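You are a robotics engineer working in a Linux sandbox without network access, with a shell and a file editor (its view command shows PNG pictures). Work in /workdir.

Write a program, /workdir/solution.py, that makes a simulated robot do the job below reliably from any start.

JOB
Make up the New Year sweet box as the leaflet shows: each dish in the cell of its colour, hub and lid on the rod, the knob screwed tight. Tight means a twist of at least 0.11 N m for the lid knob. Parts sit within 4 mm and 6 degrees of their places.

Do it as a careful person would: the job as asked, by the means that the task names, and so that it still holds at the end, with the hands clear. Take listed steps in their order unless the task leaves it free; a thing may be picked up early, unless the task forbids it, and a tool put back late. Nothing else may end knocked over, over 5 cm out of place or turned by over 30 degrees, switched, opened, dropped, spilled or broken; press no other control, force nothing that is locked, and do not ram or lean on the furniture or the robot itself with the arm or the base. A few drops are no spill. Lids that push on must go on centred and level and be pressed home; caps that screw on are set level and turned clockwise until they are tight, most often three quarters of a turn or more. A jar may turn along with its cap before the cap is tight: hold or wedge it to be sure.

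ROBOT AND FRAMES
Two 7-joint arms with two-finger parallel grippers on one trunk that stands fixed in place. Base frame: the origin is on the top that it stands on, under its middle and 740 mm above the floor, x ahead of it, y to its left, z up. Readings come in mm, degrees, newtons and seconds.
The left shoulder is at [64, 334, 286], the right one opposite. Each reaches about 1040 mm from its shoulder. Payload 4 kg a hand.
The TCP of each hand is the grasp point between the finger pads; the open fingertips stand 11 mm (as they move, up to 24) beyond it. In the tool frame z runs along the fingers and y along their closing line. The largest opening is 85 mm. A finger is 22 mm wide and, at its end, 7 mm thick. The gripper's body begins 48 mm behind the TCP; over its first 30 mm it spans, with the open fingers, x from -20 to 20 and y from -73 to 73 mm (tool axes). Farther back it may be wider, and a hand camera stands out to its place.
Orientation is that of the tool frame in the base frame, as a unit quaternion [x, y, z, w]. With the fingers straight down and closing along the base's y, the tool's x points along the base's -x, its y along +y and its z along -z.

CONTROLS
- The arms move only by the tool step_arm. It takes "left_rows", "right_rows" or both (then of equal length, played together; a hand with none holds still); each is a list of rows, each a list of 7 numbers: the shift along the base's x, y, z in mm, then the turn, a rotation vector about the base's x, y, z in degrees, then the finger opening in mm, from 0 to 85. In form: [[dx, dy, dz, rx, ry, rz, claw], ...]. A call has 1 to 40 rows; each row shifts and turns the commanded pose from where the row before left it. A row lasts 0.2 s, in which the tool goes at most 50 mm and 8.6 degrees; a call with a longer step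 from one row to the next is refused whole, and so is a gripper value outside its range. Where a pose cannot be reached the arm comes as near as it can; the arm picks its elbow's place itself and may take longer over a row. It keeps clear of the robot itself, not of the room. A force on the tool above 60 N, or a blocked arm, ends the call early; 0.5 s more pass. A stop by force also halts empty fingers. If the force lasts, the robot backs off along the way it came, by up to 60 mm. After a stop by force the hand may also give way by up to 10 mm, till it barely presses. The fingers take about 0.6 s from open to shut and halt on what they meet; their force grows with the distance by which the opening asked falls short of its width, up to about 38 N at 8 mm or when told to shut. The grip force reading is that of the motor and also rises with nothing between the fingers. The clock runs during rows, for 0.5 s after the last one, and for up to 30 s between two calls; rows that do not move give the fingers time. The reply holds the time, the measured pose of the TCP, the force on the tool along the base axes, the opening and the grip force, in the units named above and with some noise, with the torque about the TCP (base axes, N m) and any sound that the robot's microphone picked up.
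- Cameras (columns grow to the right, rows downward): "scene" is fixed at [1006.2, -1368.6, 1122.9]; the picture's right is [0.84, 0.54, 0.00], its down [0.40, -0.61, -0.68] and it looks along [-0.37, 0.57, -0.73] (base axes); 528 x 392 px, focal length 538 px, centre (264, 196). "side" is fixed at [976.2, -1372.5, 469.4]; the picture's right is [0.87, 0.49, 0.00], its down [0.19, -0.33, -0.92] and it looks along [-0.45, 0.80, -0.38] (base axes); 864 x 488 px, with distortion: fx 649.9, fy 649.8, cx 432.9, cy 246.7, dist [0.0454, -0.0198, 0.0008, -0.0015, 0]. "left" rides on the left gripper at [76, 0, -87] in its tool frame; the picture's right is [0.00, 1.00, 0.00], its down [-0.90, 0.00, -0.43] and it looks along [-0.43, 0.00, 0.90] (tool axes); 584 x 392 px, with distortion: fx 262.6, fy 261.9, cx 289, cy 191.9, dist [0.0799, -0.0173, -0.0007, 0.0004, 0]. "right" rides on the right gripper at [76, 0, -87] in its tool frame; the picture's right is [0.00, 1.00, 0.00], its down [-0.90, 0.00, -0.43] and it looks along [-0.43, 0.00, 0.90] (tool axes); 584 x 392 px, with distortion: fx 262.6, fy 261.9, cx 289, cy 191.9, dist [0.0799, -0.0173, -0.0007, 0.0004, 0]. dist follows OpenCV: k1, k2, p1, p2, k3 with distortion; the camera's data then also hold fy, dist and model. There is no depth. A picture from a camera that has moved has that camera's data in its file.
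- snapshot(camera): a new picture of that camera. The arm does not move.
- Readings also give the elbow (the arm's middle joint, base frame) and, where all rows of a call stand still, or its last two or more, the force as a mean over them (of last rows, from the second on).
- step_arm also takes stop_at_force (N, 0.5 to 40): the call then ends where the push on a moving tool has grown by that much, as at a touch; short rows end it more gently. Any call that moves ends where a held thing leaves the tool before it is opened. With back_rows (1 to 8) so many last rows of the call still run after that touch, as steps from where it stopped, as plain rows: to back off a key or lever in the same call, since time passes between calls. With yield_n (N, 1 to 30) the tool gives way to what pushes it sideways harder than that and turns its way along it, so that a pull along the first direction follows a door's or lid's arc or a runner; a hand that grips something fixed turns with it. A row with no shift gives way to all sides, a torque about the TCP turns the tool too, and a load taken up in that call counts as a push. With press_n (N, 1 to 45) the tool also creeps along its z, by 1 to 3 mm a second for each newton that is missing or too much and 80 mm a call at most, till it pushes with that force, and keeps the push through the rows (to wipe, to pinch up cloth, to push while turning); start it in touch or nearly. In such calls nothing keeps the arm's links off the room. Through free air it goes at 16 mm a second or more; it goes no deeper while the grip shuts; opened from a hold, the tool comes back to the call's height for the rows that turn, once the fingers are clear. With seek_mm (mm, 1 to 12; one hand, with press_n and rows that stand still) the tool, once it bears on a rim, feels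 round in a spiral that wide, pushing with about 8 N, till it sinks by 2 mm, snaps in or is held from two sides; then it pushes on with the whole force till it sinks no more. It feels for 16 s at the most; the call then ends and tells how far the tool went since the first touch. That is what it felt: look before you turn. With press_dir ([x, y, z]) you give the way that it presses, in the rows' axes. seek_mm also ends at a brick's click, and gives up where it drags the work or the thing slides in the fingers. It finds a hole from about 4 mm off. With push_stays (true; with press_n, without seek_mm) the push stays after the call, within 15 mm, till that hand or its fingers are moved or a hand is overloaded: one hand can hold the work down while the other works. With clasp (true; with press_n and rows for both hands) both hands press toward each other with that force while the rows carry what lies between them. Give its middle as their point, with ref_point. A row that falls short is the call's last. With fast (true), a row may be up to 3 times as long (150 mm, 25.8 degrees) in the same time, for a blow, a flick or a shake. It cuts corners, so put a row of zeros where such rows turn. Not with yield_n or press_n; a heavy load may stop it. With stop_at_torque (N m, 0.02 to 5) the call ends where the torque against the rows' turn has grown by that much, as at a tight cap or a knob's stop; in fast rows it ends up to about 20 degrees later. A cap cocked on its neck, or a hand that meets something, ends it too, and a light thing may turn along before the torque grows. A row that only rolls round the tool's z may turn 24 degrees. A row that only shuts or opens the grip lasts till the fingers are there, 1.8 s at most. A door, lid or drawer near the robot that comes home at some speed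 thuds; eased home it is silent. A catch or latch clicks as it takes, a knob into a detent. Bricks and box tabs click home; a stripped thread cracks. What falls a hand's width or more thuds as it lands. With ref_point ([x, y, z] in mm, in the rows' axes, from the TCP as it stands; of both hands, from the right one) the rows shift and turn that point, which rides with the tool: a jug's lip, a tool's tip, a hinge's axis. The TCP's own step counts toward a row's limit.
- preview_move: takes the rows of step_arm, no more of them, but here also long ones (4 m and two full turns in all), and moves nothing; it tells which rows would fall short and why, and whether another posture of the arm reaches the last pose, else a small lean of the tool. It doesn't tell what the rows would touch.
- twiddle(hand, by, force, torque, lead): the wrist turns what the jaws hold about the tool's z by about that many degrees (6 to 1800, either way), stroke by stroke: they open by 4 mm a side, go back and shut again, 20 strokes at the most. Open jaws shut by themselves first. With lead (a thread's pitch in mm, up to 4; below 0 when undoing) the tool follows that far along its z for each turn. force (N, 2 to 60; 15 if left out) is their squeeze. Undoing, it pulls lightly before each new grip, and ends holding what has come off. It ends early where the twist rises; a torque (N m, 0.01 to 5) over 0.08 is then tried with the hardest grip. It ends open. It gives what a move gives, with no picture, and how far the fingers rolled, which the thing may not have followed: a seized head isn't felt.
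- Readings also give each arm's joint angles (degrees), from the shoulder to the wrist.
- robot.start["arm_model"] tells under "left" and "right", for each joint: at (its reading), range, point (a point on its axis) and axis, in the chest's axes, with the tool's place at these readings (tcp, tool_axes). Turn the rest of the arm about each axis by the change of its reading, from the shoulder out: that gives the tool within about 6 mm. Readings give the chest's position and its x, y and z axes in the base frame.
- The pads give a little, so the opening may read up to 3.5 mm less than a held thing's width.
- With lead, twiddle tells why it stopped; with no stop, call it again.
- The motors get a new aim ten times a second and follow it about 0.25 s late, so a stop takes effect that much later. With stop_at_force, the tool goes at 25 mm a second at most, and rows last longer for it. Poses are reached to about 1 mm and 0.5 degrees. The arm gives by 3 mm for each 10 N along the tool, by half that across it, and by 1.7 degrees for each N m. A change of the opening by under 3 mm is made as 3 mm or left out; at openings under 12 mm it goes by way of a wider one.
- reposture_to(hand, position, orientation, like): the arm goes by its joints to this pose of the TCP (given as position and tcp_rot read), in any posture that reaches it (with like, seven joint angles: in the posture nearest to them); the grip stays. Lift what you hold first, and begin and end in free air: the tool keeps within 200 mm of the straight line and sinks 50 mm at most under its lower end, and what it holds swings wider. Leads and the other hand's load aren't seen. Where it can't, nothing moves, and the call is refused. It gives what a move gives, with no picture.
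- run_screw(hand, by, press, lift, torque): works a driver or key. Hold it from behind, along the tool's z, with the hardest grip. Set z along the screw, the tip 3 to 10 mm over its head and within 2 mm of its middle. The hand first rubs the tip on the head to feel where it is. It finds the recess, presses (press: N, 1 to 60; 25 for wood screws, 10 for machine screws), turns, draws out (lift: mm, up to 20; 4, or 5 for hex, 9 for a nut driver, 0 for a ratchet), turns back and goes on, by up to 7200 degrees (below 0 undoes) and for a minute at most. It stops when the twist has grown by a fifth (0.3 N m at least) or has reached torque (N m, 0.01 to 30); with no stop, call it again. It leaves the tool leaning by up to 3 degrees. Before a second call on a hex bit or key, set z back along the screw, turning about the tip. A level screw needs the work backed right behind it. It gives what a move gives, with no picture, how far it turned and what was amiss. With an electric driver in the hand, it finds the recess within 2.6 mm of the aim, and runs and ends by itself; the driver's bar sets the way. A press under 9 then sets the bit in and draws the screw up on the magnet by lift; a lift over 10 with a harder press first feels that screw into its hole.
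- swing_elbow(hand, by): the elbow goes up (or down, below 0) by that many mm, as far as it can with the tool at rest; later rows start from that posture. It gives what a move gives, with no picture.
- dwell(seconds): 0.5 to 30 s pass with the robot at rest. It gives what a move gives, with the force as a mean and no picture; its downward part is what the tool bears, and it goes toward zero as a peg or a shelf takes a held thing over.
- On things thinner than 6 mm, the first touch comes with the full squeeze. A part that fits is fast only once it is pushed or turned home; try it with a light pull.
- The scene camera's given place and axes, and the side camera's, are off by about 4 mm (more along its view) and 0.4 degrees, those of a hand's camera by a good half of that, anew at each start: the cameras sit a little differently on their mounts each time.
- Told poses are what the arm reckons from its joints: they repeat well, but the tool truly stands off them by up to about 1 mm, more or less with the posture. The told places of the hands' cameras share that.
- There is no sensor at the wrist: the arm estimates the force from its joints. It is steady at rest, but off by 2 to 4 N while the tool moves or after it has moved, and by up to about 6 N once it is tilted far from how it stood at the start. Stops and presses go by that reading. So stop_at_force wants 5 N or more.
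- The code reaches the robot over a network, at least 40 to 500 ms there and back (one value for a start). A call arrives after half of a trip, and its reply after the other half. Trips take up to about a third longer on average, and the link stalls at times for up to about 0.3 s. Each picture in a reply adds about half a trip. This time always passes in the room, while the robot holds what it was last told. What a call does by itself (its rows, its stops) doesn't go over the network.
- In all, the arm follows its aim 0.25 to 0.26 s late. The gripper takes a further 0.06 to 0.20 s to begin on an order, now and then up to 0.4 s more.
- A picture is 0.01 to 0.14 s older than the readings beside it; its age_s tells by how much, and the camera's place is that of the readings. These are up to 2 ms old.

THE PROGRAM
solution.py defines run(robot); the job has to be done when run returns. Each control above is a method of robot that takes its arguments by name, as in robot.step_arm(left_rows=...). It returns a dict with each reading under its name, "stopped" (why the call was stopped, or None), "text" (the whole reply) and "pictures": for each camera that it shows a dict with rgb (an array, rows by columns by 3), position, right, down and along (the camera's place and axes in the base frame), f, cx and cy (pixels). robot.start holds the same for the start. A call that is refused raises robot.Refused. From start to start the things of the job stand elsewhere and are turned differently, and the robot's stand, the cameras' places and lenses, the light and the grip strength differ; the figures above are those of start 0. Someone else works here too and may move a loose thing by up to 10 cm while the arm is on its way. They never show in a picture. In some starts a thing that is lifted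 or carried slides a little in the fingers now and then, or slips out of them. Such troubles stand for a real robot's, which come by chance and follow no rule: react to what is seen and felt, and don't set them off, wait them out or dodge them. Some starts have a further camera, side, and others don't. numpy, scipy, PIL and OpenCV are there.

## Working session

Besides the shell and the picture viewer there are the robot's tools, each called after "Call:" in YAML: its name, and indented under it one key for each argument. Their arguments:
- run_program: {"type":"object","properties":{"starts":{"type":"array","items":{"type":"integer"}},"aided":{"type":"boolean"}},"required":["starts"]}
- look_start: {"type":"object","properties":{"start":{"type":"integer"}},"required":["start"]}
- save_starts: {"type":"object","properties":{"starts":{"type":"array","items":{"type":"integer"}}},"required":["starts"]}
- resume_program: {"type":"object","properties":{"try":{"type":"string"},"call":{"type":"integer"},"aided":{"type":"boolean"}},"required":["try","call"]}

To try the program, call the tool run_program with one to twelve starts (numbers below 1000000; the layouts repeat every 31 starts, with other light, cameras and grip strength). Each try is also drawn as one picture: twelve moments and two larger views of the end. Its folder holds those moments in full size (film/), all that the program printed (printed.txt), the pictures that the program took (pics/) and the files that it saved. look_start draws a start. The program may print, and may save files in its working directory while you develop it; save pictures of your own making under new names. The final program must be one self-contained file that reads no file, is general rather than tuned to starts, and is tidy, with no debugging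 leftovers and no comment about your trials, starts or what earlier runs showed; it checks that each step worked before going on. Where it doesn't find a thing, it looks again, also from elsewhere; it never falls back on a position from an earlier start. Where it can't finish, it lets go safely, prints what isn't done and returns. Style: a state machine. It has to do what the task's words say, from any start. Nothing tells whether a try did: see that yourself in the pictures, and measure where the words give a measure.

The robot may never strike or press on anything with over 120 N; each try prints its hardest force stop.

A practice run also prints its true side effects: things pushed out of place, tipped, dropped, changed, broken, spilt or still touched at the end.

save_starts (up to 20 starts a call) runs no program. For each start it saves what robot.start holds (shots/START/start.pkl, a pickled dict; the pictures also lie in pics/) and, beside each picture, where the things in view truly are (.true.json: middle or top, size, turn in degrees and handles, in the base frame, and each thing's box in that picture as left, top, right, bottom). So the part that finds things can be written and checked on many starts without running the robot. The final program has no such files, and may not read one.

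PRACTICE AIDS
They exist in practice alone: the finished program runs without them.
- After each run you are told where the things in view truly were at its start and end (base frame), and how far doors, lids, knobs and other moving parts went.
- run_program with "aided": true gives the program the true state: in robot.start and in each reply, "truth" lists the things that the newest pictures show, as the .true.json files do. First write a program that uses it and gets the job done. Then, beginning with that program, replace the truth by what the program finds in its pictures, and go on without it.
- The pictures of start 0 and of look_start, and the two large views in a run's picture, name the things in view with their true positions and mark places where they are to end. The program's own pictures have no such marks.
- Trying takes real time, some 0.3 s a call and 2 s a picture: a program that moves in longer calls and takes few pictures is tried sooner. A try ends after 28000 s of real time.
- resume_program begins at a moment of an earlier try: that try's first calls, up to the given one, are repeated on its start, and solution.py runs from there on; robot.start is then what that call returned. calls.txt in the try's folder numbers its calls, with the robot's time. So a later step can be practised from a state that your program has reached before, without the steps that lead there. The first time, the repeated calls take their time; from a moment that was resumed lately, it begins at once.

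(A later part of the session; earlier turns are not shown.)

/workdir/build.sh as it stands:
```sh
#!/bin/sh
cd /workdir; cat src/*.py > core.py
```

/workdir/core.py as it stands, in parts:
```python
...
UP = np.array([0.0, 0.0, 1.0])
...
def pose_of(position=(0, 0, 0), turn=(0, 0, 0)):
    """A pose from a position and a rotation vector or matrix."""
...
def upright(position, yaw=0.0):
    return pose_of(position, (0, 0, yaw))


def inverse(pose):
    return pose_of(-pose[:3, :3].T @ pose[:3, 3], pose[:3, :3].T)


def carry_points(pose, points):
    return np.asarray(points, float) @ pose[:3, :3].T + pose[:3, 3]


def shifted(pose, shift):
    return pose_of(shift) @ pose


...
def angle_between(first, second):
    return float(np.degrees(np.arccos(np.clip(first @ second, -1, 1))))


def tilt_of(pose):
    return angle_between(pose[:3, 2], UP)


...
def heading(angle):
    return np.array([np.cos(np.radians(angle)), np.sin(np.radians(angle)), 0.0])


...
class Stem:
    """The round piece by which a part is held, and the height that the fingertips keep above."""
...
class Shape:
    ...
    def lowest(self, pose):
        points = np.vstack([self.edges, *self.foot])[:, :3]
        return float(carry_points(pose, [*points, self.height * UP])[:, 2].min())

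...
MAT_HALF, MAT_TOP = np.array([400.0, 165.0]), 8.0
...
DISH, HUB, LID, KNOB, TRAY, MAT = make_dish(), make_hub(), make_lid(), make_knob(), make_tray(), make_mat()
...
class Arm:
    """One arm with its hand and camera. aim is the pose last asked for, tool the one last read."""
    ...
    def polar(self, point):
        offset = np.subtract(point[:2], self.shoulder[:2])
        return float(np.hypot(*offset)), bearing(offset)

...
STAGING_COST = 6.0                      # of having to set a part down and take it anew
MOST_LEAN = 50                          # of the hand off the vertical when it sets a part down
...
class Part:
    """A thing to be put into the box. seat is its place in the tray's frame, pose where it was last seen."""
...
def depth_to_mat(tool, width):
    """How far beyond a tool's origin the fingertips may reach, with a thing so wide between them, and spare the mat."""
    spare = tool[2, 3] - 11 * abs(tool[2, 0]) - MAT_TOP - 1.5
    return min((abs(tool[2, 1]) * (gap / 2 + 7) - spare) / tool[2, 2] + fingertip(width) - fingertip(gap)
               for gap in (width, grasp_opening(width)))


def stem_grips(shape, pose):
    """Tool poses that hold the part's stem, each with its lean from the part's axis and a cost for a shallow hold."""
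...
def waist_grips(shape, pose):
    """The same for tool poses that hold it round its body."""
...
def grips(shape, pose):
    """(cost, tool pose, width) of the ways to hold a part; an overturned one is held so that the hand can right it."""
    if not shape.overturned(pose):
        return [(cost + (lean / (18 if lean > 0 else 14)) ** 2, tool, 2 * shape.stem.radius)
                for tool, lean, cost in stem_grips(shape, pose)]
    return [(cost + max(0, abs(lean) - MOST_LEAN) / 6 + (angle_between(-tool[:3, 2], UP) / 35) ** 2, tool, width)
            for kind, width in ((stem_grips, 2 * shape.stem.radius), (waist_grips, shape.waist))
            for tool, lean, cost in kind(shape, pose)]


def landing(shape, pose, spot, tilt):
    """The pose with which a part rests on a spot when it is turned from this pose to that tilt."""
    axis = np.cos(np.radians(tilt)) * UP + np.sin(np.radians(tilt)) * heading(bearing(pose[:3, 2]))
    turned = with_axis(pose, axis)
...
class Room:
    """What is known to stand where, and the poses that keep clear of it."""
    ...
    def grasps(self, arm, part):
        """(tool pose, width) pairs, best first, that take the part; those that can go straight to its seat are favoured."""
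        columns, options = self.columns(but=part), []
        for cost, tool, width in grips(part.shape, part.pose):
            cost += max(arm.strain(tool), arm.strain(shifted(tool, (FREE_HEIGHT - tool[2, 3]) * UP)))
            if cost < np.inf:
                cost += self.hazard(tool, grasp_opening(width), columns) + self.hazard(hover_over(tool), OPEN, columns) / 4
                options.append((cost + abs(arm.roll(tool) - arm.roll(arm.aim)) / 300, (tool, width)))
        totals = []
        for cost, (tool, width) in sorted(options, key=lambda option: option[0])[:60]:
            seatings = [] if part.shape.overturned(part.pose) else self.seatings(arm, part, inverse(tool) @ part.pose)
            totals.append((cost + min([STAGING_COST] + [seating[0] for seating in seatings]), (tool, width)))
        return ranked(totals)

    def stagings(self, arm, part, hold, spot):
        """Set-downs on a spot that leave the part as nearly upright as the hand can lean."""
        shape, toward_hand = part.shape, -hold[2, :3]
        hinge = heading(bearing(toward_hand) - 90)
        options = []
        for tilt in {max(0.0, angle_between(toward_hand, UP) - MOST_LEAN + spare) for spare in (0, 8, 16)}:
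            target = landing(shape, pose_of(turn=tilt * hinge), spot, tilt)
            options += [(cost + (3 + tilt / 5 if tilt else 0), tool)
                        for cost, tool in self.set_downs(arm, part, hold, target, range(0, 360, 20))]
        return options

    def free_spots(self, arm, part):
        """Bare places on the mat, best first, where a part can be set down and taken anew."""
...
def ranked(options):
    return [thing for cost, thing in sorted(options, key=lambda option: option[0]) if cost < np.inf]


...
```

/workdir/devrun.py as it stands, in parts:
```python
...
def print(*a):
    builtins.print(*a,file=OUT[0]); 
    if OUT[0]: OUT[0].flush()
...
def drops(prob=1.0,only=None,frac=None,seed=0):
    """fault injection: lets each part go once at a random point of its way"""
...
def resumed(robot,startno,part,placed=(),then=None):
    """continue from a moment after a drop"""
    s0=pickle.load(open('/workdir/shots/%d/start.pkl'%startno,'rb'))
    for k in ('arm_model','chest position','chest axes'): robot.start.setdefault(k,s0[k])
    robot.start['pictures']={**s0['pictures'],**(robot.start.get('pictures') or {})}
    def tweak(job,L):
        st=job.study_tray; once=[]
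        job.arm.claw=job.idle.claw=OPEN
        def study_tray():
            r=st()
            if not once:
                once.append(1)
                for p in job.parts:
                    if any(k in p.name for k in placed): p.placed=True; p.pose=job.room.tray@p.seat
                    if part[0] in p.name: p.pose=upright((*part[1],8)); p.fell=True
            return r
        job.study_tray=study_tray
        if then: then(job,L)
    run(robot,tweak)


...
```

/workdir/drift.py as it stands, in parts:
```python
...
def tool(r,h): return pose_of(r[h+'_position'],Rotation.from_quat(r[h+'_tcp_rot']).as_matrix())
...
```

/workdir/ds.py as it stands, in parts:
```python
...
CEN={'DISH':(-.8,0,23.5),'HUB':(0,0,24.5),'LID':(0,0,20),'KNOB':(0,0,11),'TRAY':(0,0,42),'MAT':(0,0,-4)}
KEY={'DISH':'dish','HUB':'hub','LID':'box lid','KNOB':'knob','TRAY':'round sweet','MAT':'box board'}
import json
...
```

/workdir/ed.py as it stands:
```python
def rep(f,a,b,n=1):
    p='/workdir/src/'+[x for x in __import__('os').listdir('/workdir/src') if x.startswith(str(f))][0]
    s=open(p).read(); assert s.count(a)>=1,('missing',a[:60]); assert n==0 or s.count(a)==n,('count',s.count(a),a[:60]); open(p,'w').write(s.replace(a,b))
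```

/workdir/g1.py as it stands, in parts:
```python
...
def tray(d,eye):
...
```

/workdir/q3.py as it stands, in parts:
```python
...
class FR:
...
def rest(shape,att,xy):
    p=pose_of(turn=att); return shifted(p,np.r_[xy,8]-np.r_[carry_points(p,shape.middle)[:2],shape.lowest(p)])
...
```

```bash
cd /workdir; python - <<'E'
from ed import rep
rep(5,'''def depth_to_mat(tool, width):
    """How far beyond a tool's origin the fingertips may reach, with a thing so wide between them, and spare the mat."""
    spare = tool[2, 3] - 11 * abs(tool[2, 0]) - MAT_TOP - 1.5
''','''def depth_to(ground, tool, width):
    """How far beyond a tool's origin the fingertips may reach, with a thing so wide between them, and spare the ground."""
    spare = tool[2, 3] - 11 * abs(tool[2, 0]) - max(ground, MAT_TOP) - 1.5
''')
rep(5,'''    stem = shape.stem
    middle = (stem.bottom''','''    stem, ground = shape.stem, shape.lowest(pose)
    middle = (stem.bottom''')
rep(5,"depth_to_mat(shifted(tool, aside","depth_to(ground, shifted(tool, aside")
rep(5,'''round its body."""
    for turn in''','''round its body."""
    ground = shape.lowest(pose)
    for turn in''')
rep(5,"depth_to_mat(tool, shape.waist)","depth_to(ground, tool, shape.waist)")
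rep(2,"waist=57.5","waist=57")
rep(2,"Stem(15.5, 22, 40, 24.5)","Stem(15.5, 22, 40, 25.5)")
rep(4,"if abs(self.gap - width) > 3:","if not -4.5 < self.gap - width < 3:")
E
./build.sh; cat > q4.py <<'E'
from q3 import *
def work(a):
    tilt,where=a; shape=KNOB; r=FR(); arms=Arm(r,'right'),Arm(r,'left'); arm=arms[0]; room=Room(arms)
    room.tray=upright((577,-605,8)); room.mat=upright((552,-602,8),-45); rng=np.random.default_rng(1)
    part=Part('x',shape,None,upright((0,0,77)),84); lid=Part('lid',LID,None,upright((0,0,34)),62,upright((577,-605,42)),True); room.parts=[lid,part]; res=[]
    for k in range(10):
        if where=='mat':
            while True:
                xy=carry_points(room.mat,(rng.uniform(-380,380),rng.uniform(-150,150),0))[:2]
                if np.linalg.norm(xy-room.tray[:2,3])>165: break
        else: xy=room.tray[:2,3]+heading(rng.uniform(0,360))[:2]*(rng.uniform(32,95) if where=='lid' else rng.uniform(123,150))
        part.pose=shifted(rest(shape,pose_of(turn=tilt*heading(rng.uniform(0,360)))[:3,:3],xy),(59 if where=='lid' else 0)*UP); arm.load=None
        g=room.grasps(arm,part)
        if not g: res.append('--'); continue
        tool,arm.load=g[0]; hold=inverse(tool)@part.pose; arm.tool=tool
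        st=room.stagings(arm,part,hold,room.free_spots(arm,part)[0])
        res.append('L%d:%s'%(angle_between(-tool[:3,2],UP),'%.0f'%tilt_of(min(st,key=lambda s:s[0])[1]@hold) if st else 'x'))
    return 'tilt %d %s  %s'%(tilt,where,' '.join(res))
if __name__=='__main__':
    for r in Pool(2).imap(work,[(t,w) for t in (0,50,83,180) for w in ('mat','lid','beside')]): print(r,flush=True)
E
time python q4.py
```

```text
tilt 0 mat  L0:0 L8:0 L0:0 L0:0 L42:0 L0:0 L8:0 L8:0 L24:0 L16:0
tilt 0 lid  L0:0 L0:0 L0:0 L0:0 L0:0 L0:0 L0:0 L0:0 L0:0 L0:0
tilt 0 beside  L0:0 L8:0 L8:0 L8:0 L0:0 L8:0 L0:0 L0:0 L8:0 L8:0
tilt 50 mat  L35:0 L34:0 L35:0 L34:0 -- L35:0 L42:0 L24:0 L49:0 L28:0
tilt 50 lid  L26:0 L49:0 L50:0 L49:0 L35:0 L42:0 L50:0 L42:0 L49:0 L42:0
tilt 50 beside  L24:0 -- L21:0 L31:0 L32:0 -- -- L28:0 L36:0 L22:0
tilt 83 mat  L24:18 L29:20 L29:4 L35:14 L59:0 L29:12 L35:14 L12:30 L41:0 L29:12
tilt 83 lid  L29:12 L35:0 L35:14 L35:14 L35:14 L30:4 L35:x L35:0 L35:x L35:14
tilt 83 beside  L25:22 -- L20:24 -- L21:22 -- -- L18:24 -- L10:42
tilt 180 mat  L42:88 L42:88 L54:76 L48:82 L47:82 L53:76 L48:82 L41:88 L53:76 L36:102
tilt 180 lid  L47:82 L54:76 L54:76 L53:76 L48:82 L48:82 L54:76 L53:76 L53:76 L53:76
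tilt 180 beside  L42:88 L11:126 L12:118 L24:106 L54:76 L47:82 L47:82 L47:82 L24:114 L53:76
real	0m15.231s
user	0m28.898s
sys	0m0.075s
```

```bash
cd /workdir; python - <<'E'
from ed import rep
rep(5,'''    """(cost, tool pose, width) of the ways to hold a part; an overturned one is held so that the hand can right it."""
    if not shape.overturned(pose):
        return [(cost + (lean / (18 if lean > 0 else 14)) ** 2, tool, 2 * shape.stem.radius)
                for tool, lean, cost in stem_grips(shape, pose)]
    return [(cost + max(0, abs(lean) - MOST_LEAN) / 6 + (angle_between(-tool[:3, 2], UP) / 35) ** 2, tool, width)
            for kind, width in ((stem_grips, 2 * shape.stem.radius), (waist_grips, shape.waist))
            for tool, lean, cost in kind(shape, pose)]
''','''    """(cost, tool pose, width) of the ways to hold a part; an overturned one is held so that the hand can right it."""
    def righting(tool, lean):
        return max(0, abs(lean) - MOST_LEAN) / 6 + (angle_between(-tool[:3, 2], UP) / 35) ** 2

    overturned = shape.overturned(pose)
    options = [(cost + (righting(tool, lean) if overturned else (lean / (18 if lean > 0 else 14)) ** 2), tool,
                2 * shape.stem.radius) for tool, lean, cost in stem_grips(shape, pose)]
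    if overturned or (shape is KNOB and tilt_of(pose) > 30):
        options += [(cost + righting(tool, lean) + (0 if overturned else 15), tool, shape.waist)
                    for tool, lean, cost in waist_grips(shape, pose)]
    return options
''')
rep(5,'''        """(tool pose, width) pairs, best first, that take the part; those that can go straight to its seat are favoured."""''',
'''        """(tool pose, width) pairs, best first, that take the part; those from which it can be set down well are favoured."""''')
rep(5,'''        totals = []
        for cost, (tool, width) in sorted(options, key=lambda option: option[0])[:60]:
            seatings = [] if part.shape.overturned(part.pose) else self.seatings(arm, part, inverse(tool) @ part.pose)
            totals.append((cost + min([STAGING_COST] + [seating[0] for seating in seatings]), (tool, width)))
        return ranked(totals)
''','''        spots = self.free_spots(arm, part)[:1] if tilt_of(part.pose) > 30 else []
        totals = []
        for cost, (tool, width) in sorted(options, key=lambda option: option[0])[:60]:
            hold = inverse(tool) @ part.pose
            if spots:
                cost += min([60] + [staging[0] for staging in self.stagings(arm, part, hold, spots[0])]) / 2
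            else:
                cost += min([STAGING_COST] + [seating[0] for seating in self.seatings(arm, part, hold)])
            totals.append((cost, (tool, width)))
        return ranked(totals)
''')
rep(5,"for spare in (0, 8, 16)}","for spare in (0, 8, 16, 28)}")
E
./build.sh; time python q4.py; time python q3.py
```

```text
tilt 0 mat  L0:0 L8:0 L0:0 L0:0 L42:0 L0:0 L8:0 L8:0 L24:0 L16:0
tilt 0 lid  L0:0 L0:0 L0:0 L0:0 L0:0 L0:0 L0:0 L0:0 L0:0 L0:0
tilt 0 beside  L0:0 L8:0 L8:0 L8:0 L0:0 L8:0 L0:0 L0:0 L8:0 L8:0
tilt 50 mat  L35:0 L34:0 L35:0 L34:0 -- L35:0 L42:0 L24:0 L49:0 L28:0
tilt 50 lid  L26:0 L49:0 L50:0 L49:0 L35:0 L42:0 L50:0 L42:0 L49:0 L42:0
tilt 50 beside  L24:0 -- L21:0 L31:0 L32:0 -- -- L28:0 L36:0 L22:0
tilt 83 mat  L35:0 L35:0 L35:0 L35:0 L59:0 L35:0 L35:0 L24:22 L41:0 L35:0
tilt 83 lid  L29:4 L35:0 L41:0 L35:0 L35:0 L30:4 L59:0 L35:0 L41:0 L35:0
tilt 83 beside  L25:22 -- L20:24 -- L21:22 -- -- L18:24 -- L12:40
tilt 180 mat  L54:76 L54:76 L54:76 L54:76 L53:76 L53:76 L54:76 L54:76 L53:76 L53:76
tilt 180 lid  L54:76 L53:76 L54:76 L53:76 L54:76 L54:76 L54:76 L54:76 L48:82 L54:76
tilt 180 beside  L42:88 L11:126 L12:118 L24:106 L54:76 L53:76 L53:76 L53:76 L24:114 L53:76

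DISH n [ 0.2 -0.4  0.9] tilt 152  68:76 68:52 68:76 68:82 68:58 68:52 68:82 68:52 68:106 68:52
DISH n [0.2 0.4 0.9] tilt 152  68:52 68:70 68:64 68:52 68:52 68:52 68:82 68:52 68:106 68:52
DISH n [0.6 0.  0.8] tilt 146  68:112 68:118 68:112 68:112 68:112 -- 68:112 68:112 68:112 68:112
DISH n [-0.4  0.9  0. ] tilt 90  15:0 15:0 15:0 15:0 15:0 15:0 15:0 15:0 15:0 15:0
DISH n [-0.3  0.7  0.7] tilt 133  68:34 68:34 68:34 68:34 68:34 68:82 68:34 68:34 68:34 68:34
DISH n [-1. -0. -0.] tilt 90  15:0 15:4 15:0 15:0 15:0 15:4 15:0 15:0 15:0 15:10
DISH n [-0.5 -0.   0.8] tilt 148  68:100 68:106 68:106 68:100 68:106 68:106 68:100 68:106 -- 68:106
DISH n [-0.3 -0.7  0.7] tilt 133  68:34 68:52 68:58 68:34 68:76 68:34 68:58 68:70 68:34 68:82
DISH n [ 0. -0.  1.] tilt 180  68:76 68:76 68:82 68:76 68:76 68:76 68:76 68:82 68:76 68:76
DISH n [1. 0. 0.] tilt 90  15:16 15:0 15:0 15:16 15:0 15:0 15:10 15:0 15:34 15:0
DISH n [-0.4 -0.9  0. ] tilt 90  15:0 15:10 15:4 15:0 15:28 15:0 15:0 68:28 15:0 15:16
HUB n [ 1.  0. -0.] tilt 90  57:10 22:0 57:0 57:16 22:0 22:0 22:10 22:0 57:28 22:0
HUB n [0.8 0.  0.6] tilt 130  57:46 57:28 57:40 57:46 57:28 57:28 57:46 57:28 57:64 57:28
HUB n [0. 0. 1.] tilt 180  57:76 57:76 57:76 57:76 57:76 57:76 57:76 57:76 57:76 57:76
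KNOB n [ 1.  0. -0.] tilt 90  29:16 29:4 29:0 29:16 29:0 29:0 29:22 29:0 29:48 29:0
KNOB n [0.8 0.  0.6] tilt 130  29:60 29:48 29:46 29:66 29:34 29:34 29:66 29:34 29:90 29:34
KNOB n [0. 0. 1.] tilt 180  29:76 29:76 29:76 29:76 29:76 29:76 29:76 29:76 29:76 29:76
real	0m49.673s
user	1m33.776s
sys	0m0.109s

real	1m3.997s
user	2m4.804s
sys	0m0.082s
```

```bash
cd /workdir; ls shots | wc -l; ls shots/1 shots/1/pics; cat > q5.py <<'E'
from q3 import *
def work(n):
    T={}
    for f in glob.glob('shots/%d/pics/*.true.json'%n):
        J=json.load(open(f)); J=J['things'] if isinstance(J,dict) and 'things' in J else J
        for t in J: T[t['name']]=t
    r=FR(); r.start=pickle.load(open('shots/%d/start.pkl'%n,'rb')); arms=Arm(r,'right'),Arm(r,'left')
    def g(k): return next((t for nm,t in T.items() if k in nm),None)
    k,tr,mat=g('knob'),g('round sweet'),g('board')
    if not(k and tr and mat): return '%d missing'%n
    room=Room(arms); room.tray=upright((*tr['centre'][:2],8)); room.mat=upright((*mat['centre'][:2],8),mat['yaw'])
    arm=arms[1] if arms[1].polar(tr['centre'])[0]<arms[0].polar(tr['centre'])[0]-120 else arms[0]
    part=Part('x',KNOB,None,upright((0,0,77)),84); lid=Part('lid',LID,None,upright((0,0,34)),62,shifted(room.tray,34*UP),True); room.parts=[lid,part]; res=''
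    for w in range(0,360,45):
        part.pose=rest(KNOB,pose_of(turn=50*heading(w))[:3,:3],k['centre'][:2]); res+='+' if room.grasps(arm,part) else '-'
    return '%d %s r %.0f tilt %d mat %s from tray %.0f %s'%(n,arm.side[0],arm.polar(k['centre'])[0],k['tilt'],carry_points(inverse(room.mat),k['centre'])[:2].round(),np.linalg.norm(np.subtract(k['centre'],tr['centre'])[:2]),res)
if __name__=='__main__':
    for r in Pool(2).imap(work,range(31)): print(r,flush=True)
E
time python q5.py
```

```text
31
shots/1:
pics
start.pkl

shots/1/pics:
000_left.json
000_left.png
000_left.true.json
000_right.json
000_right.png
000_right.true.json
000_scene.json
000_scene.png
000_scene.true.json
000_side.json
000_side.png
000_side.true.json
0 missing
1 missing
2 r r 597 tilt 0 mat [  57. -144.] from tray 163 ++++++++
3 missing
4 missing
5 r r 687 tilt 0 mat [ 288. -137.] from tray 308 ++++++++
6 missing
7 missing
8 r r 483 tilt 49 mat [ -59. -186.] from tray 216 ++++++++
9 r r 478 tilt 0 mat [ -63. -132.] from tray 169 ++++++++
10 r r 487 tilt 0 mat [  94. -123.] from tray 157 ++++++++
11 missing
12 r r 608 tilt 0 mat [ 684. -465.] from tray 204 ++++++++
13 missing
14 r r 594 tilt 0 mat [  54. -156.] from tray 174 ++++++++
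15 r r 473 tilt 0 mat [ -67. -161.] from tray 196 ++++++++
16 r r 487 tilt 0 mat [ -54. -124.] from tray 158 ++++++++
17 missing
18 missing
19 r r 777 tilt 0 mat [ 322. -122.] from tray 332 ++++++++
20 r r 659 tilt 0 mat [ 735. -424.] from tray 187 ++++++++
21 missing
22 r r 521 tilt 0 mat [ -19. -159.] from tray 179 ++++++++
23 missing
24 missing
25 r r 640 tilt 0 mat [ 100. -145.] from tray 179 ++++++++
26 r r 714 tilt 10 mat [ 789. -564.] from tray 244 ++++++++
27 r r 430 tilt 0 mat [ -65. -137.] from tray 174 ++++++++
28 missing
29 r r 531 tilt 53 mat [  -9. -175.] from tray 192 ++++++++
30 missing
real	0m46.842s
user	1m31.454s
sys	0m0.139s
```

```bash
cd /workdir; sed -i 's/^    for r in p.imap(work2.*//' tr4.py; (time timeout 570 python tr4.py '017_*') 2>&1 | cut -c1-90
```

```text
start1 hub [53, 56] tilt 0 -> 0.73/74 err 2.2 14s
start1 kumqua [73, 76] tilt 84 -> 0.59/57 err 24.0 44s
start2 hub [49, 52] tilt 90 -> 0.73/79 err 0.7 13s
start3 hub [51, 54] tilt 0 -> 0.69/80 err 1.9 14s
start3 green  [112, 115] tilt 0 -> 0.78/124 err 1.5 42s
start3 melon  [153, 156] tilt 0 -> 0.84/58 err 1.3 43s
start3 red da [173, 176] tilt 13 -> 0.85/116 err 0.8 47s
start3 dried  [248, 251] tilt 10 -> 0.79/66 err 1.2 45s
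start3 lotus  [285, 288] tilt 8 -> 0.87/142 err 0.9 44s
start3 lid [351, 354] tilt 20 -> 0.79/161 err 0.9 19s
start4 green  [97, 100] tilt 33 -> 0.73/118 err 0.4 42s
start4 melon  [137, 140] tilt 26 -> 0.80/89 err 0.9 44s
start4 lotus  [239, 242] tilt 0 -> 0.88/135 err 1.4 44s
start4 peanut [275, 278] tilt 0 -> 0.81/123 err 0.8 39s
start4 peanut [290, 293] tilt 0 -> 0.80/134 err 1.6 38s
start4 lid [336, 339] tilt 22 -> 0.78/143 err 1.6 16s
start5 green  [96, 99] tilt 18 -> 0.60/57 err 1.6 39s
start5 melon  [136, 139] tilt 134 -> 0.65/49 err 2.0 42s
start7 hub [53, 56] tilt 90 -> 0.60/57 err 1.0 12s

real	5m25.995s
user	10m37.700s
sys	0m0.344s
```

```bash
cd /workdir; cat > solution.py <<'E'
import sys
sys.path.insert(0,'/workdir')
import devrun
def run(robot):
    devrun.run(robot, devrun.drops(prob=1.0, only=['knob'], seed=2, frac=(0.3,1.0)))
E
```

```text
(no output)
```

Call:
run_program:
  starts: [16,17,18,20,27,14]
  aided: true

```text
start 16: the program ran to its end; ended at 738 s after 343 calls; force stops 0; side effects: none; picture: runs/024_start16/film.png
truly, at the start (base frame, mm): red date dish middle [446.0, -497.0, 32.0], turned 43.0 degrees; melon seed dish middle [178.0, -419.0, 32.0], turned -100.0 degrees; green raisin dish middle [584.0, -324.0, 24.0], turned -34.0 degrees; kumquat dish middle [330.0, -641.0, 28.0], turned 118.0 degrees; peanut dish middle [289.0, -331.0, 32.0], turned 67.0 degrees; lotus seed dish middle [517.0, -426.0, 32.0], turned 35.0 degrees; dried plum dish middle [306.0, -498.0, 32.0], turned 38.0 degrees; haw candy dish middle [357.0, -253.0, 32.0], turned 118.0 degrees; centre hub middle [378.0, -427.0, 33.0], turned -45.0 degrees; sweet box lid middle [817.0, -743.0, 28.0], turned 139.0 degrees;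 lid knob middle [426.0, -651.0, 19.0], turned 39.0 degrees; round sweet box middle [577.0, -605.0, 50.0], turned -45.0 degrees; sweet box board middle [552.0, -602.0, 4.0], turned -45.0 degrees; sweet box leaflet middle [653.0, -151.0, 145.0], turned -51.0 degrees; back board middle [392.0, 109.0, 30.0], turned -45.0 degrees; end board middle [366.0, 83.0, 30.0], turned -45.0 degrees
truly, at the end (base frame, mm): red date dish middle [531.0, -651.0, 38.0], turned -135.0 degrees; melon seed dish middle [578.0, -671.0, 38.0], turned -90.0 degrees; green raisin dish middle [624.0, -652.0, 38.0], turned -45.0 degrees; kumquat dish middle [644.0, -605.0, 38.0], turned 1.0 degrees; peanut dish middle [625.0, -558.0, 38.0], turned 45.0 degrees; lotus seed dish middle [577.0, -540.0, 38.0], turned 90.0 degrees; dried plum dish middle [529.0, -558.0, 38.0], turned 135.0 degrees; haw candy dish middle [512.0, -605.0, 38.0], turned -180.0 degrees; centre hub middle [577.0, -605.0, 39.0], turned -66.0 degrees; sweet box lid middle [577.0, -606.0, 62.0], turned 173.0 degrees; lid knob middle [577.0, -605.0, 93.0], turned 45.0 degrees; round sweet box middle [577.0, -605.0, 50.0], turned -45.0 degrees; sweet box board middle [552.0, -602.0, 4.0], turned -45.0 degrees; end board middle [366.0, 83.0, 30.0], turned -45.0 degrees; end board middle [341.0, 58.0, 30.0], turned -45.0 degrees; back board middle [392.0, 109.0, 30.0], turned -45.0 degrees
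pick, lotus seed dish: it has moved
place, peanut dish: it slipped out of the fingers
   TRACE peanut dish true [275.0, -366.0, 32.0] tilt 0 (386 from tray) -> err [-0. -0. -0.] tilt 0
INJECT drop knob at 0.33: (463.9 -644.8 104.0) yaw 4.1 tilt 0.3, 121 from tray
place, knob: it slipped out of the fingers
   TRACE knob true [437.0, -651.0, 19.0] tilt 0 (148 from tray) -> err [-0.  0. -0.] tilt 1
the box is made up and its knob is tight
END calls 343 pics 80 sim 738 real 1098 setbacks 3 tight True

start 17: the program ran to its end; ended at 1572 s after 522 calls; force stops 0; side effects: none; picture: runs/024_start17/film.png
truly, at the start (base frame, mm): red date dish middle [446.0, -497.0, 32.0], turned 43.0 degrees; melon seed dish middle [173.0, -456.0, 32.0], turned 12.0 degrees; green raisin dish middle [448.0, -357.0, 32.0], turned 48.0 degrees; kumquat dish middle [343.0, -642.0, 30.0], turned -135.0 degrees; peanut dish middle [329.0, -343.0, 32.0], turned 119.0 degrees; lotus seed dish middle [523.0, -302.0, 28.0], turned -139.0 degrees; dried plum dish middle [306.0, -498.0, 32.0], turned 38.0 degrees; haw candy dish middle [379.0, -236.0, 32.0], turned 14.0 degrees; centre hub middle [378.0, -427.0, 33.0], turned -45.0 degrees; sweet box lid middle [826.0, -738.0, 28.0], turned 74.0 degrees; lid knob middle [474.0, -741.0, 19.0], turned -77.0 degrees; sweet box leaflet middle [698.0, -131.0, 145.0], turned -52.0 degrees; labelled board middle [315.0, 33.0, 30.0], turned -45.0 degrees; end board middle [341.0, 58.0, 30.0], turned -45.0 degrees; end board middle [366.0, 83.0, 30.0], turned -45.0 degrees; sweet box board middle [552.0, -602.0, 4.0], turned -45.0 degrees
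truly, at the end (base frame, mm): red date dish middle [531.0, -654.0, 38.0], turned -134.0 degrees; melon seed dish middle [578.0, -672.0, 38.0], turned -88.0 degrees; green raisin dish middle [625.0, -652.0, 38.0], turned -45.0 degrees; kumquat dish middle [644.0, -605.0, 38.0], turned 1.0 degrees; peanut dish middle [623.0, -558.0, 38.0], turned 46.0 degrees; lotus seed dish middle [576.0, -540.0, 38.0], turned 91.0 degrees; dried plum dish middle [531.0, -560.0, 38.0], turned 136.0 degrees; haw candy dish middle [512.0, -606.0, 38.0], turned -179.0 degrees; centre hub middle [577.0, -606.0, 39.0], turned -71.0 degrees; sweet box lid middle [576.0, -605.0, 62.0], turned 41.0 degrees; lid knob middle [577.0, -605.0, 96.0], turned -57.0 degrees; round sweet box middle [577.0, -605.0, 50.0], turned -44.0 degrees; sweet box board middle [553.0, -602.0, 4.0], turned -45.0 degrees; end board middle [341.0, 58.0, 30.0], turned -45.0 degrees; labelled board middle [315.0, 33.0, 30.0], turned -45.0 degrees; end board middle [366.0, 83.0, 30.0], turned -45.0 degrees
INJECT drop knob at 0.87: (576.0 -605.7 104.1) yaw 20.8 tilt 0.1, 0 from tray
place, knob: it slipped out of the fingers
   TRACE knob true [577.0, -605.0, 96.0] tilt 0 (1 from tray) -> None
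trace, knob: it is not where it fell
   TRACE knob true [577.0, -605.0, 96.0] tilt 0 (1 from tray) -> err [ 78. -77. -23.] tilt 104
trace, knob: it is not where it fell
   TRACE knob true [577.0, -605.0, 96.0] tilt 0 (1 from tray) -> None
trace, knob: it is not where it fell
   TRACE knob true [577.0, -605.0, 96.0] tilt 0 (1 from tray) -> None
trace, knob: it is not where it fell
   TRACE knob true [577.0, -605.0, 96.0] tilt 0 (1 from tray) -> None
trace, knob: it is not where it fell
   TRACE knob true [577.0, -605.0, 96.0] tilt 0 (1 from tray) -> err [ 80. -78. -17.] tilt 104
trace, knob: it is not where it fell
   TRACE knob true [577.0, -605.0, 96.0] tilt 0 (1 from tray) -> None
trace, knob: it is not where it fell
   TRACE knob true [577.0, -605.0, 96.0] tilt 0 (1 from tray) -> err [ 78. -77. -24.] tilt 104
trace, knob: it is not where it fell
   TRACE knob true [577.0, -605.0, 96.0] tilt 0 (1 from tray) -> None
trace, knob: it is not where it fell
   TRACE knob true [577.0, -605.0, 96.0] tilt 0 (1 from tray) -> None
trace, knob: it is not where it fell
   TRACE knob true [577.0, -605.0, 96.0] tilt 0 (1 from tray) -> err [  50. -106.   -6.] tilt 74
trace, knob: it is not where it fell
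   TRACE knob true [577.0, -605.0, 96.0] tilt 0 (1 from tray) -> None
trace, knob: it is not where it fell
not done: the knob is not in place; the knob is not screwed tight
END calls 522 pics 145 sim 1572 real 2409 setbacks 13 tight False

start 18: the program ran to its end; ended at 919 s after 382 calls; force stops 0; side effects: none; picture: runs/024_start18/film.png
truly, at the start (base frame, mm): red date dish middle [446.0, -497.0, 32.0], turned 43.0 degrees; melon seed dish middle [180.0, -439.0, 32.0], turned 138.0 degrees; green raisin dish middle [445.0, -337.0, 32.0], turned 131.0 degrees; kumquat dish middle [513.0, -841.0, 27.0], turned 119.0 degrees; peanut dish middle [308.0, -358.0, 32.0], turned 39.0 degrees; lotus seed dish middle [550.0, -400.0, 32.0], turned -140.0 degrees; dried plum dish middle [306.0, -498.0, 32.0], turned 38.0 degrees; haw candy dish middle [356.0, -248.0, 32.0], turned 128.0 degrees; centre hub middle [385.0, -689.0, 30.0], turned -34.0 degrees; sweet box lid middle [809.0, -768.0, 28.0], turned -163.0 degrees; lid knob middle [463.0, -743.0, 19.0], turned 8.0 degrees; sweet box leaflet middle [710.0, -104.0, 145.0], turned -52.0 degrees; end board middle [366.0, 83.0, 30.0], turned -45.0 degrees; back board middle [392.0, 109.0, 30.0], turned -45.0 degrees; end board middle [341.0, 58.0, 30.0], turned -45.0 degrees; labelled board middle [315.0, 33.0, 30.0], turned -45.0 degrees
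truly, at the end (base frame, mm): red date dish middle [531.0, -652.0, 38.0], turned -135.0 degrees; melon seed dish middle [578.0, -672.0, 38.0], turned -90.0 degrees; green raisin dish middle [625.0, -653.0, 38.0], turned -45.0 degrees; kumquat dish middle [645.0, -605.0, 38.0], turned 0.0 degrees; peanut dish middle [625.0, -559.0, 38.0], turned 45.0 degrees; lotus seed dish middle [578.0, -540.0, 38.0], turned 90.0 degrees; dried plum dish middle [531.0, -559.0, 38.0], turned 135.0 degrees; haw candy dish middle [512.0, -606.0, 38.0], turned -180.0 degrees; centre hub middle [578.0, -605.0, 39.0], turned -16.0 degrees; sweet box lid middle [578.0, -606.0, 62.0], turned -138.0 degrees; lid knob middle [577.0, -606.0, 93.0], turned -51.0 degrees; round sweet box middle [577.0, -606.0, 50.0], turned -45.0 degrees; sweet box board middle [552.0, -602.0, 4.0], turned -45.0 degrees; end board middle [366.0, 83.0, 30.0], turned -45.0 degrees; end board middle [341.0, 58.0, 30.0], turned -45.0 degrees; back board middle [392.0, 109.0, 30.0], turned -45.0 degrees
pick, dried plum dish: it has moved
INJECT drop knob at 0.79: (578.5 -607.0 104.2) yaw 20.0 tilt 0.1, 1 from tray
place, knob: it slipped out of the fingers
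   TRACE knob true [526.0, -678.0, 78.0] tilt 180 (89 from tray) -> err [ 1. -1. -0.] tilt 179
   TRACE knob true [415.0, -610.0, 22.0] tilt 83 (164 from tray) -> err [ 1. -0. -0.] tilt 82
the box is made up and its knob is tight
END calls 382 pics 90 sim 919 real 1367 setbacks 2 tight True

start 20: the program ran to its end; ended at 1055 s after 417 calls; force stops 0; side effects: none; picture: runs/024_start20/film.png
truly, at the start (base frame, mm): red date dish middle [446.0, -497.0, 32.0], turned 43.0 degrees; melon seed dish middle [214.0, -441.0, 32.0], turned 110.0 degrees; green raisin dish middle [502.0, -362.0, 32.0], turned -44.0 degrees; kumquat dish middle [350.0, -644.0, 30.0], turned -40.0 degrees; peanut dish middle [269.0, -343.0, 32.0], turned 45.0 degrees; lotus seed dish middle [688.0, -482.0, 29.0], turned 137.0 degrees; dried plum dish middle [285.0, -507.0, 32.0], turned 48.0 degrees; haw candy dish middle [450.0, -272.0, 32.0], turned -127.0 degrees; centre hub middle [334.0, -412.0, 33.0], turned 121.0 degrees; sweet box lid middle [776.0, -776.0, 28.0], turned -45.0 degrees; lid knob middle [535.0, -787.0, 19.0], turned 169.0 degrees; labelled board middle [315.0, 33.0, 30.0], turned -45.0 degrees; end board middle [341.0, 58.0, 30.0], turned -45.0 degrees; end board middle [366.0, 83.0, 30.0], turned -45.0 degrees; back board middle [392.0, 109.0, 30.0], turned -45.0 degrees; round sweet box middle [577.0, -605.0, 50.0], turned -45.0 degrees
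truly, at the end (base frame, mm): red date dish middle [535.0, -652.0, 38.0], turned -133.0 degrees; melon seed dish middle [581.0, -670.0, 38.0], turned -89.0 degrees; green raisin dish middle [629.0, -650.0, 38.0], turned -43.0 degrees; kumquat dish middle [647.0, -601.0, 38.0], turned 2.0 degrees; peanut dish middle [625.0, -556.0, 38.0], turned 47.0 degrees; lotus seed dish middle [578.0, -538.0, 38.0], turned 92.0 degrees; dried plum dish middle [533.0, -559.0, 38.0], turned 137.0 degrees; haw candy dish middle [514.0, -605.0, 38.0], turned -178.0 degrees; centre hub middle [580.0, -604.0, 39.0], turned 116.0 degrees; sweet box lid middle [579.0, -604.0, 62.0], turned -4.0 degrees; lid knob middle [580.0, -604.0, 93.0], turned -179.0 degrees; round sweet box middle [580.0, -604.0, 50.0], turned -43.0 degrees; sweet box board middle [554.0, -599.0, 4.0], turned -45.0 degrees; labelled board middle [315.0, 33.0, 30.0], turned -45.0 degrees; end board middle [341.0, 58.0, 30.0], turned -45.0 degrees; end board middle [366.0, 83.0, 30.0], turned -45.0 degrees
pick, hub: it has moved
locate, hub: it is not where it was last seen
place, red date dish: it slipped out of the fingers
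   TRACE red date dish true [456.0, -443.0, 29.0] tilt 134 (203 from tray) -> err [ 1. -1.  0.] tilt 133
   TRACE red date dish true [439.0, -445.0, 32.0] tilt 0 (213 from tray) -> err [ 0. -1. -1.] tilt 0
place, haw candy dish: it slipped out of the fingers
   TRACE haw candy dish true [520.0, -290.0, 27.0] tilt 10 (320 from tray) -> err [ 0. -0. -0.] tilt 10
INJECT drop knob at 0.95: (579.3 -604.6 103.8) yaw 21.3 tilt 0.2, 1 from tray
place, knob: it slipped out of the fingers
   TRACE knob true [580.0, -604.0, 96.0] tilt 0 (1 from tray) -> None
trace, knob: it is not where it fell
   TRACE knob true [580.0, -604.0, 96.0] tilt 0 (1 from tray) -> err [-0. -1. -0.] tilt 0
the box is made up and its knob is tight
END calls 417 pics 101 sim 1055 real 1796 setbacks 6 tight True

start 27: the program ran to its end; ended at 1101 s after 415 calls; force stops 0; side effects: none; picture: runs/024_start27/film.png
truly, at the start (base frame, mm): red date dish middle [286.0, -183.0, 32.0], turned 178.0 degrees; melon seed dish middle [462.0, -391.0, 30.0], turned -82.0 degrees; green raisin dish middle [186.0, -281.0, 32.0], turned -177.0 degrees; kumquat dish middle [386.0, -183.0, 32.0], turned -172.0 degrees; peanut dish middle [337.0, -440.0, 31.0], turned -21.0 degrees; lotus seed dish middle [186.0, -183.0, 32.0], turned 170.0 degrees; dried plum dish middle [386.0, -281.0, 32.0], turned 173.0 degrees; haw candy dish middle [163.0, -414.0, 32.0], turned 107.0 degrees; centre hub middle [267.0, -274.0, 33.0], turned 97.0 degrees; sweet box lid middle [250.0, 248.0, 28.0], turned 90.0 degrees; lid knob middle [422.0, -99.0, 19.0], turned -134.0 degrees; round sweet box middle [270.0, -14.0, 50.0], turned 90.0 degrees; sweet box board middle [285.0, -34.0, 4.0],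 turned 90.0 degrees
truly, at the end (base frame, mm): red date dish middle [336.0, -14.0, 38.0], turned 0.0 degrees; melon seed dish middle [317.0, 33.0, 38.0], turned 45.0 degrees; green raisin dish middle [270.0, 52.0, 38.0], turned 90.0 degrees; kumquat dish middle [224.0, 33.0, 38.0], turned 135.0 degrees; peanut dish middle [205.0, -14.0, 38.0], turned -180.0 degrees; lotus seed dish middle [224.0, -60.0, 38.0], turned -135.0 degrees; dried plum dish middle [271.0, -80.0, 38.0], turned -90.0 degrees; haw candy dish middle [317.0, -60.0, 38.0], turned -45.0 degrees; centre hub middle [270.0, -14.0, 39.0], turned 136.0 degrees; sweet box lid middle [270.0, -13.0, 62.0], turned 70.0 degrees; lid knob middle [270.0, -14.0, 93.0], turned -124.0 degrees; round sweet box middle [270.0, -14.0, 50.0], turned 90.0 degrees; sweet box board middle [285.0, -34.0, 4.0], turned 90.0 degrees; spice box middle [355.0, 517.0, 35.0], turned 87.0 degrees; sesame paste jar middle [235.0, 520.0, 33.0], turned 94.0 degrees; chilli paste jar middle [245.0, 620.0, 37.0], turned 86.0 degrees
place, dried plum dish: it slipped out of the fingers
   TRACE dried plum dish true [402.0, -204.0, 32.0] tilt 0 (231 from tray) -> err [ 0.  0. -0.] tilt 1
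INJECT drop knob at 0.86: (271.1 -13.3 104.0) yaw 20.0 tilt 0.4, 1 from tray
place, knob: it slipped out of the fingers
   TRACE knob true [270.0, -14.0, 96.0] tilt 0 (1 from tray) -> None
trace, knob: it is not where it fell
   TRACE knob true [270.0, -14.0, 96.0] tilt 0 (1 from tray) -> None
trace, knob: it is not where it fell
   TRACE knob true [270.0, -14.0, 96.0] tilt 0 (1 from tray) -> err [ -17. -457.  -31.] tilt 89
trace, knob: it is not where it fell
   TRACE knob true [270.0, -14.0, 96.0] tilt 0 (1 from tray) -> err [ 71.  99. -38.] tilt 63
trace, knob: it is not where it fell
   TRACE knob true [270.0, -14.0, 96.0] tilt 0 (1 from tray) -> err [ 0.  0. -0.] tilt 0
the box is made up and its knob is tight
END calls 415 pics 100 sim 1101 real 1710 setbacks 6 tight True

start 14: the program ran to its end; ended at 1675 s after 513 calls; force stops 0; side effects: sweets knob on the floor; picture: runs/024_start14/film.png
truly, at the start (base frame, mm): red date dish middle [446.0, -497.0, 32.0], turned 43.0 degrees; melon seed dish middle [212.0, -443.0, 32.0], turned 139.0 degrees; green raisin dish middle [561.0, -388.0, 32.0], turned 130.0 degrees; kumquat dish middle [360.0, -667.0, 29.0], turned 30.0 degrees; peanut dish middle [308.0, -358.0, 32.0], turned 39.0 degrees; lotus seed dish middle [511.0, -268.0, 26.0], turned 179.0 degrees; dried plum dish middle [251.0, -558.0, 29.0], turned -149.0 degrees; haw candy dish middle [378.0, -288.0, 32.0], turned 42.0 degrees; centre hub middle [353.0, -442.0, 33.0], turned -115.0 degrees; sweet box lid middle [808.0, -769.0, 28.0], turned 47.0 degrees; lid knob middle [480.0, -750.0, 19.0], turned -56.0 degrees; sweet box leaflet middle [675.0, -137.0, 145.0], turned -38.0 degrees; round sweet box middle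 [577.0, -605.0, 50.0], turned -45.0 degrees; sweet box board middle [552.0, -602.0, 4.0], turned -45.0 degrees; end board middle [366.0, 83.0, 30.0], turned -45.0 degrees; back board middle [392.0, 109.0, 30.0], turned -45.0 degrees
truly, at the end (base frame, mm): red date dish middle [530.0, -654.0, 38.0], turned -135.0 degrees; melon seed dish middle [577.0, -673.0, 38.0], turned -90.0 degrees; green raisin dish middle [624.0, -654.0, 38.0], turned -45.0 degrees; kumquat dish middle [644.0, -608.0, 38.0], turned 0.0 degrees; peanut dish middle [625.0, -560.0, 38.0], turned 45.0 degrees; lotus seed dish middle [577.0, -540.0, 38.0], turned 90.0 degrees; dried plum dish middle [530.0, -559.0, 38.0], turned 135.0 degrees; haw candy dish middle [512.0, -607.0, 38.0], turned 180.0 degrees; centre hub middle [577.0, -607.0, 39.0], turned -115.0 degrees; sweet box lid middle [577.0, -606.0, 62.0], turned 68.0 degrees; lid knob middle [-417.0, -144.0, -727.0], turned 161.0 degrees; round sweet box middle [577.0, -607.0, 50.0], turned -45.0 degrees; sweet box board middle [551.0, -601.0, 4.0], turned -45.0 degrees; end board middle [366.0, 83.0, 30.0], turned -45.0 degrees; end board middle [341.0, 58.0, 30.0], turned -45.0 degrees; back board middle [392.0, 109.0, 30.0], turned -45.0 degrees
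INJECT drop knob at 0.44: (534.4 -681.4 104.3) yaw 6.2 tilt 0.1, 86 from tray
place, knob: it slipped out of the fingers
   TRACE knob true [-417.0, -144.0, -727.0] tilt 49 (1097 from tray) -> None
trace, knob: it is not where it fell
   TRACE knob true [-417.0, -144.0, -727.0] tilt 49 (1097 from tray) -> err [1012.  -13.  777.] tilt 35
trace, knob: it is not where it fell
   TRACE knob true [-417.0, -144.0, -727.0] tilt 49 (1097 from tray) -> None
trace, knob: it is not where it fell
   TRACE knob true [-417.0, -144.0, -727.0] tilt 49 (1097 from tray) -> err [ 995. -378.  810.] tilt 94
trace, knob: it is not where it fell
   TRACE knob true [-417.0, -144.0, -727.0] tilt 49 (1097 from tray) -> None
trace, knob: it is not where it fell
   TRACE knob true [-417.0, -144.0, -727.0] tilt 49 (1097 from tray) -> None
trace, knob: it is not where it fell
   TRACE knob true [-417.0, -144.0, -727.0] tilt 49 (1097 from tray) -> None
trace, knob: it is not where it fell
   TRACE knob true [-417.0, -144.0, -727.0] tilt 49 (1097 from tray) -> err [1012.  -11.  783.] tilt 69
trace, knob: it is not where it fell
   TRACE knob true [-417.0, -144.0, -727.0] tilt 49 (1097 from tray) -> None
trace, knob: it is not where it fell
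   TRACE knob true [-417.0, -144.0, -727.0] tilt 49 (1097 from tray) -> err [1011.  -11.  782.] tilt 69
trace, knob: it is not where it fell
   TRACE knob true [-417.0, -144.0, -727.0] tilt 49 (1097 from tray) -> None
trace, knob: it is not where it fell
   TRACE knob true [-417.0, -144.0, -727.0] tilt 49 (1097 from tray) -> err [1012.  -11.  782.] tilt 69
trace, knob: it is not where it fell
not done: the knob is not in place; the knob is not screwed tight
END calls 513 pics 145 sim 1675 real 2507 setbacks 13 tight False
```

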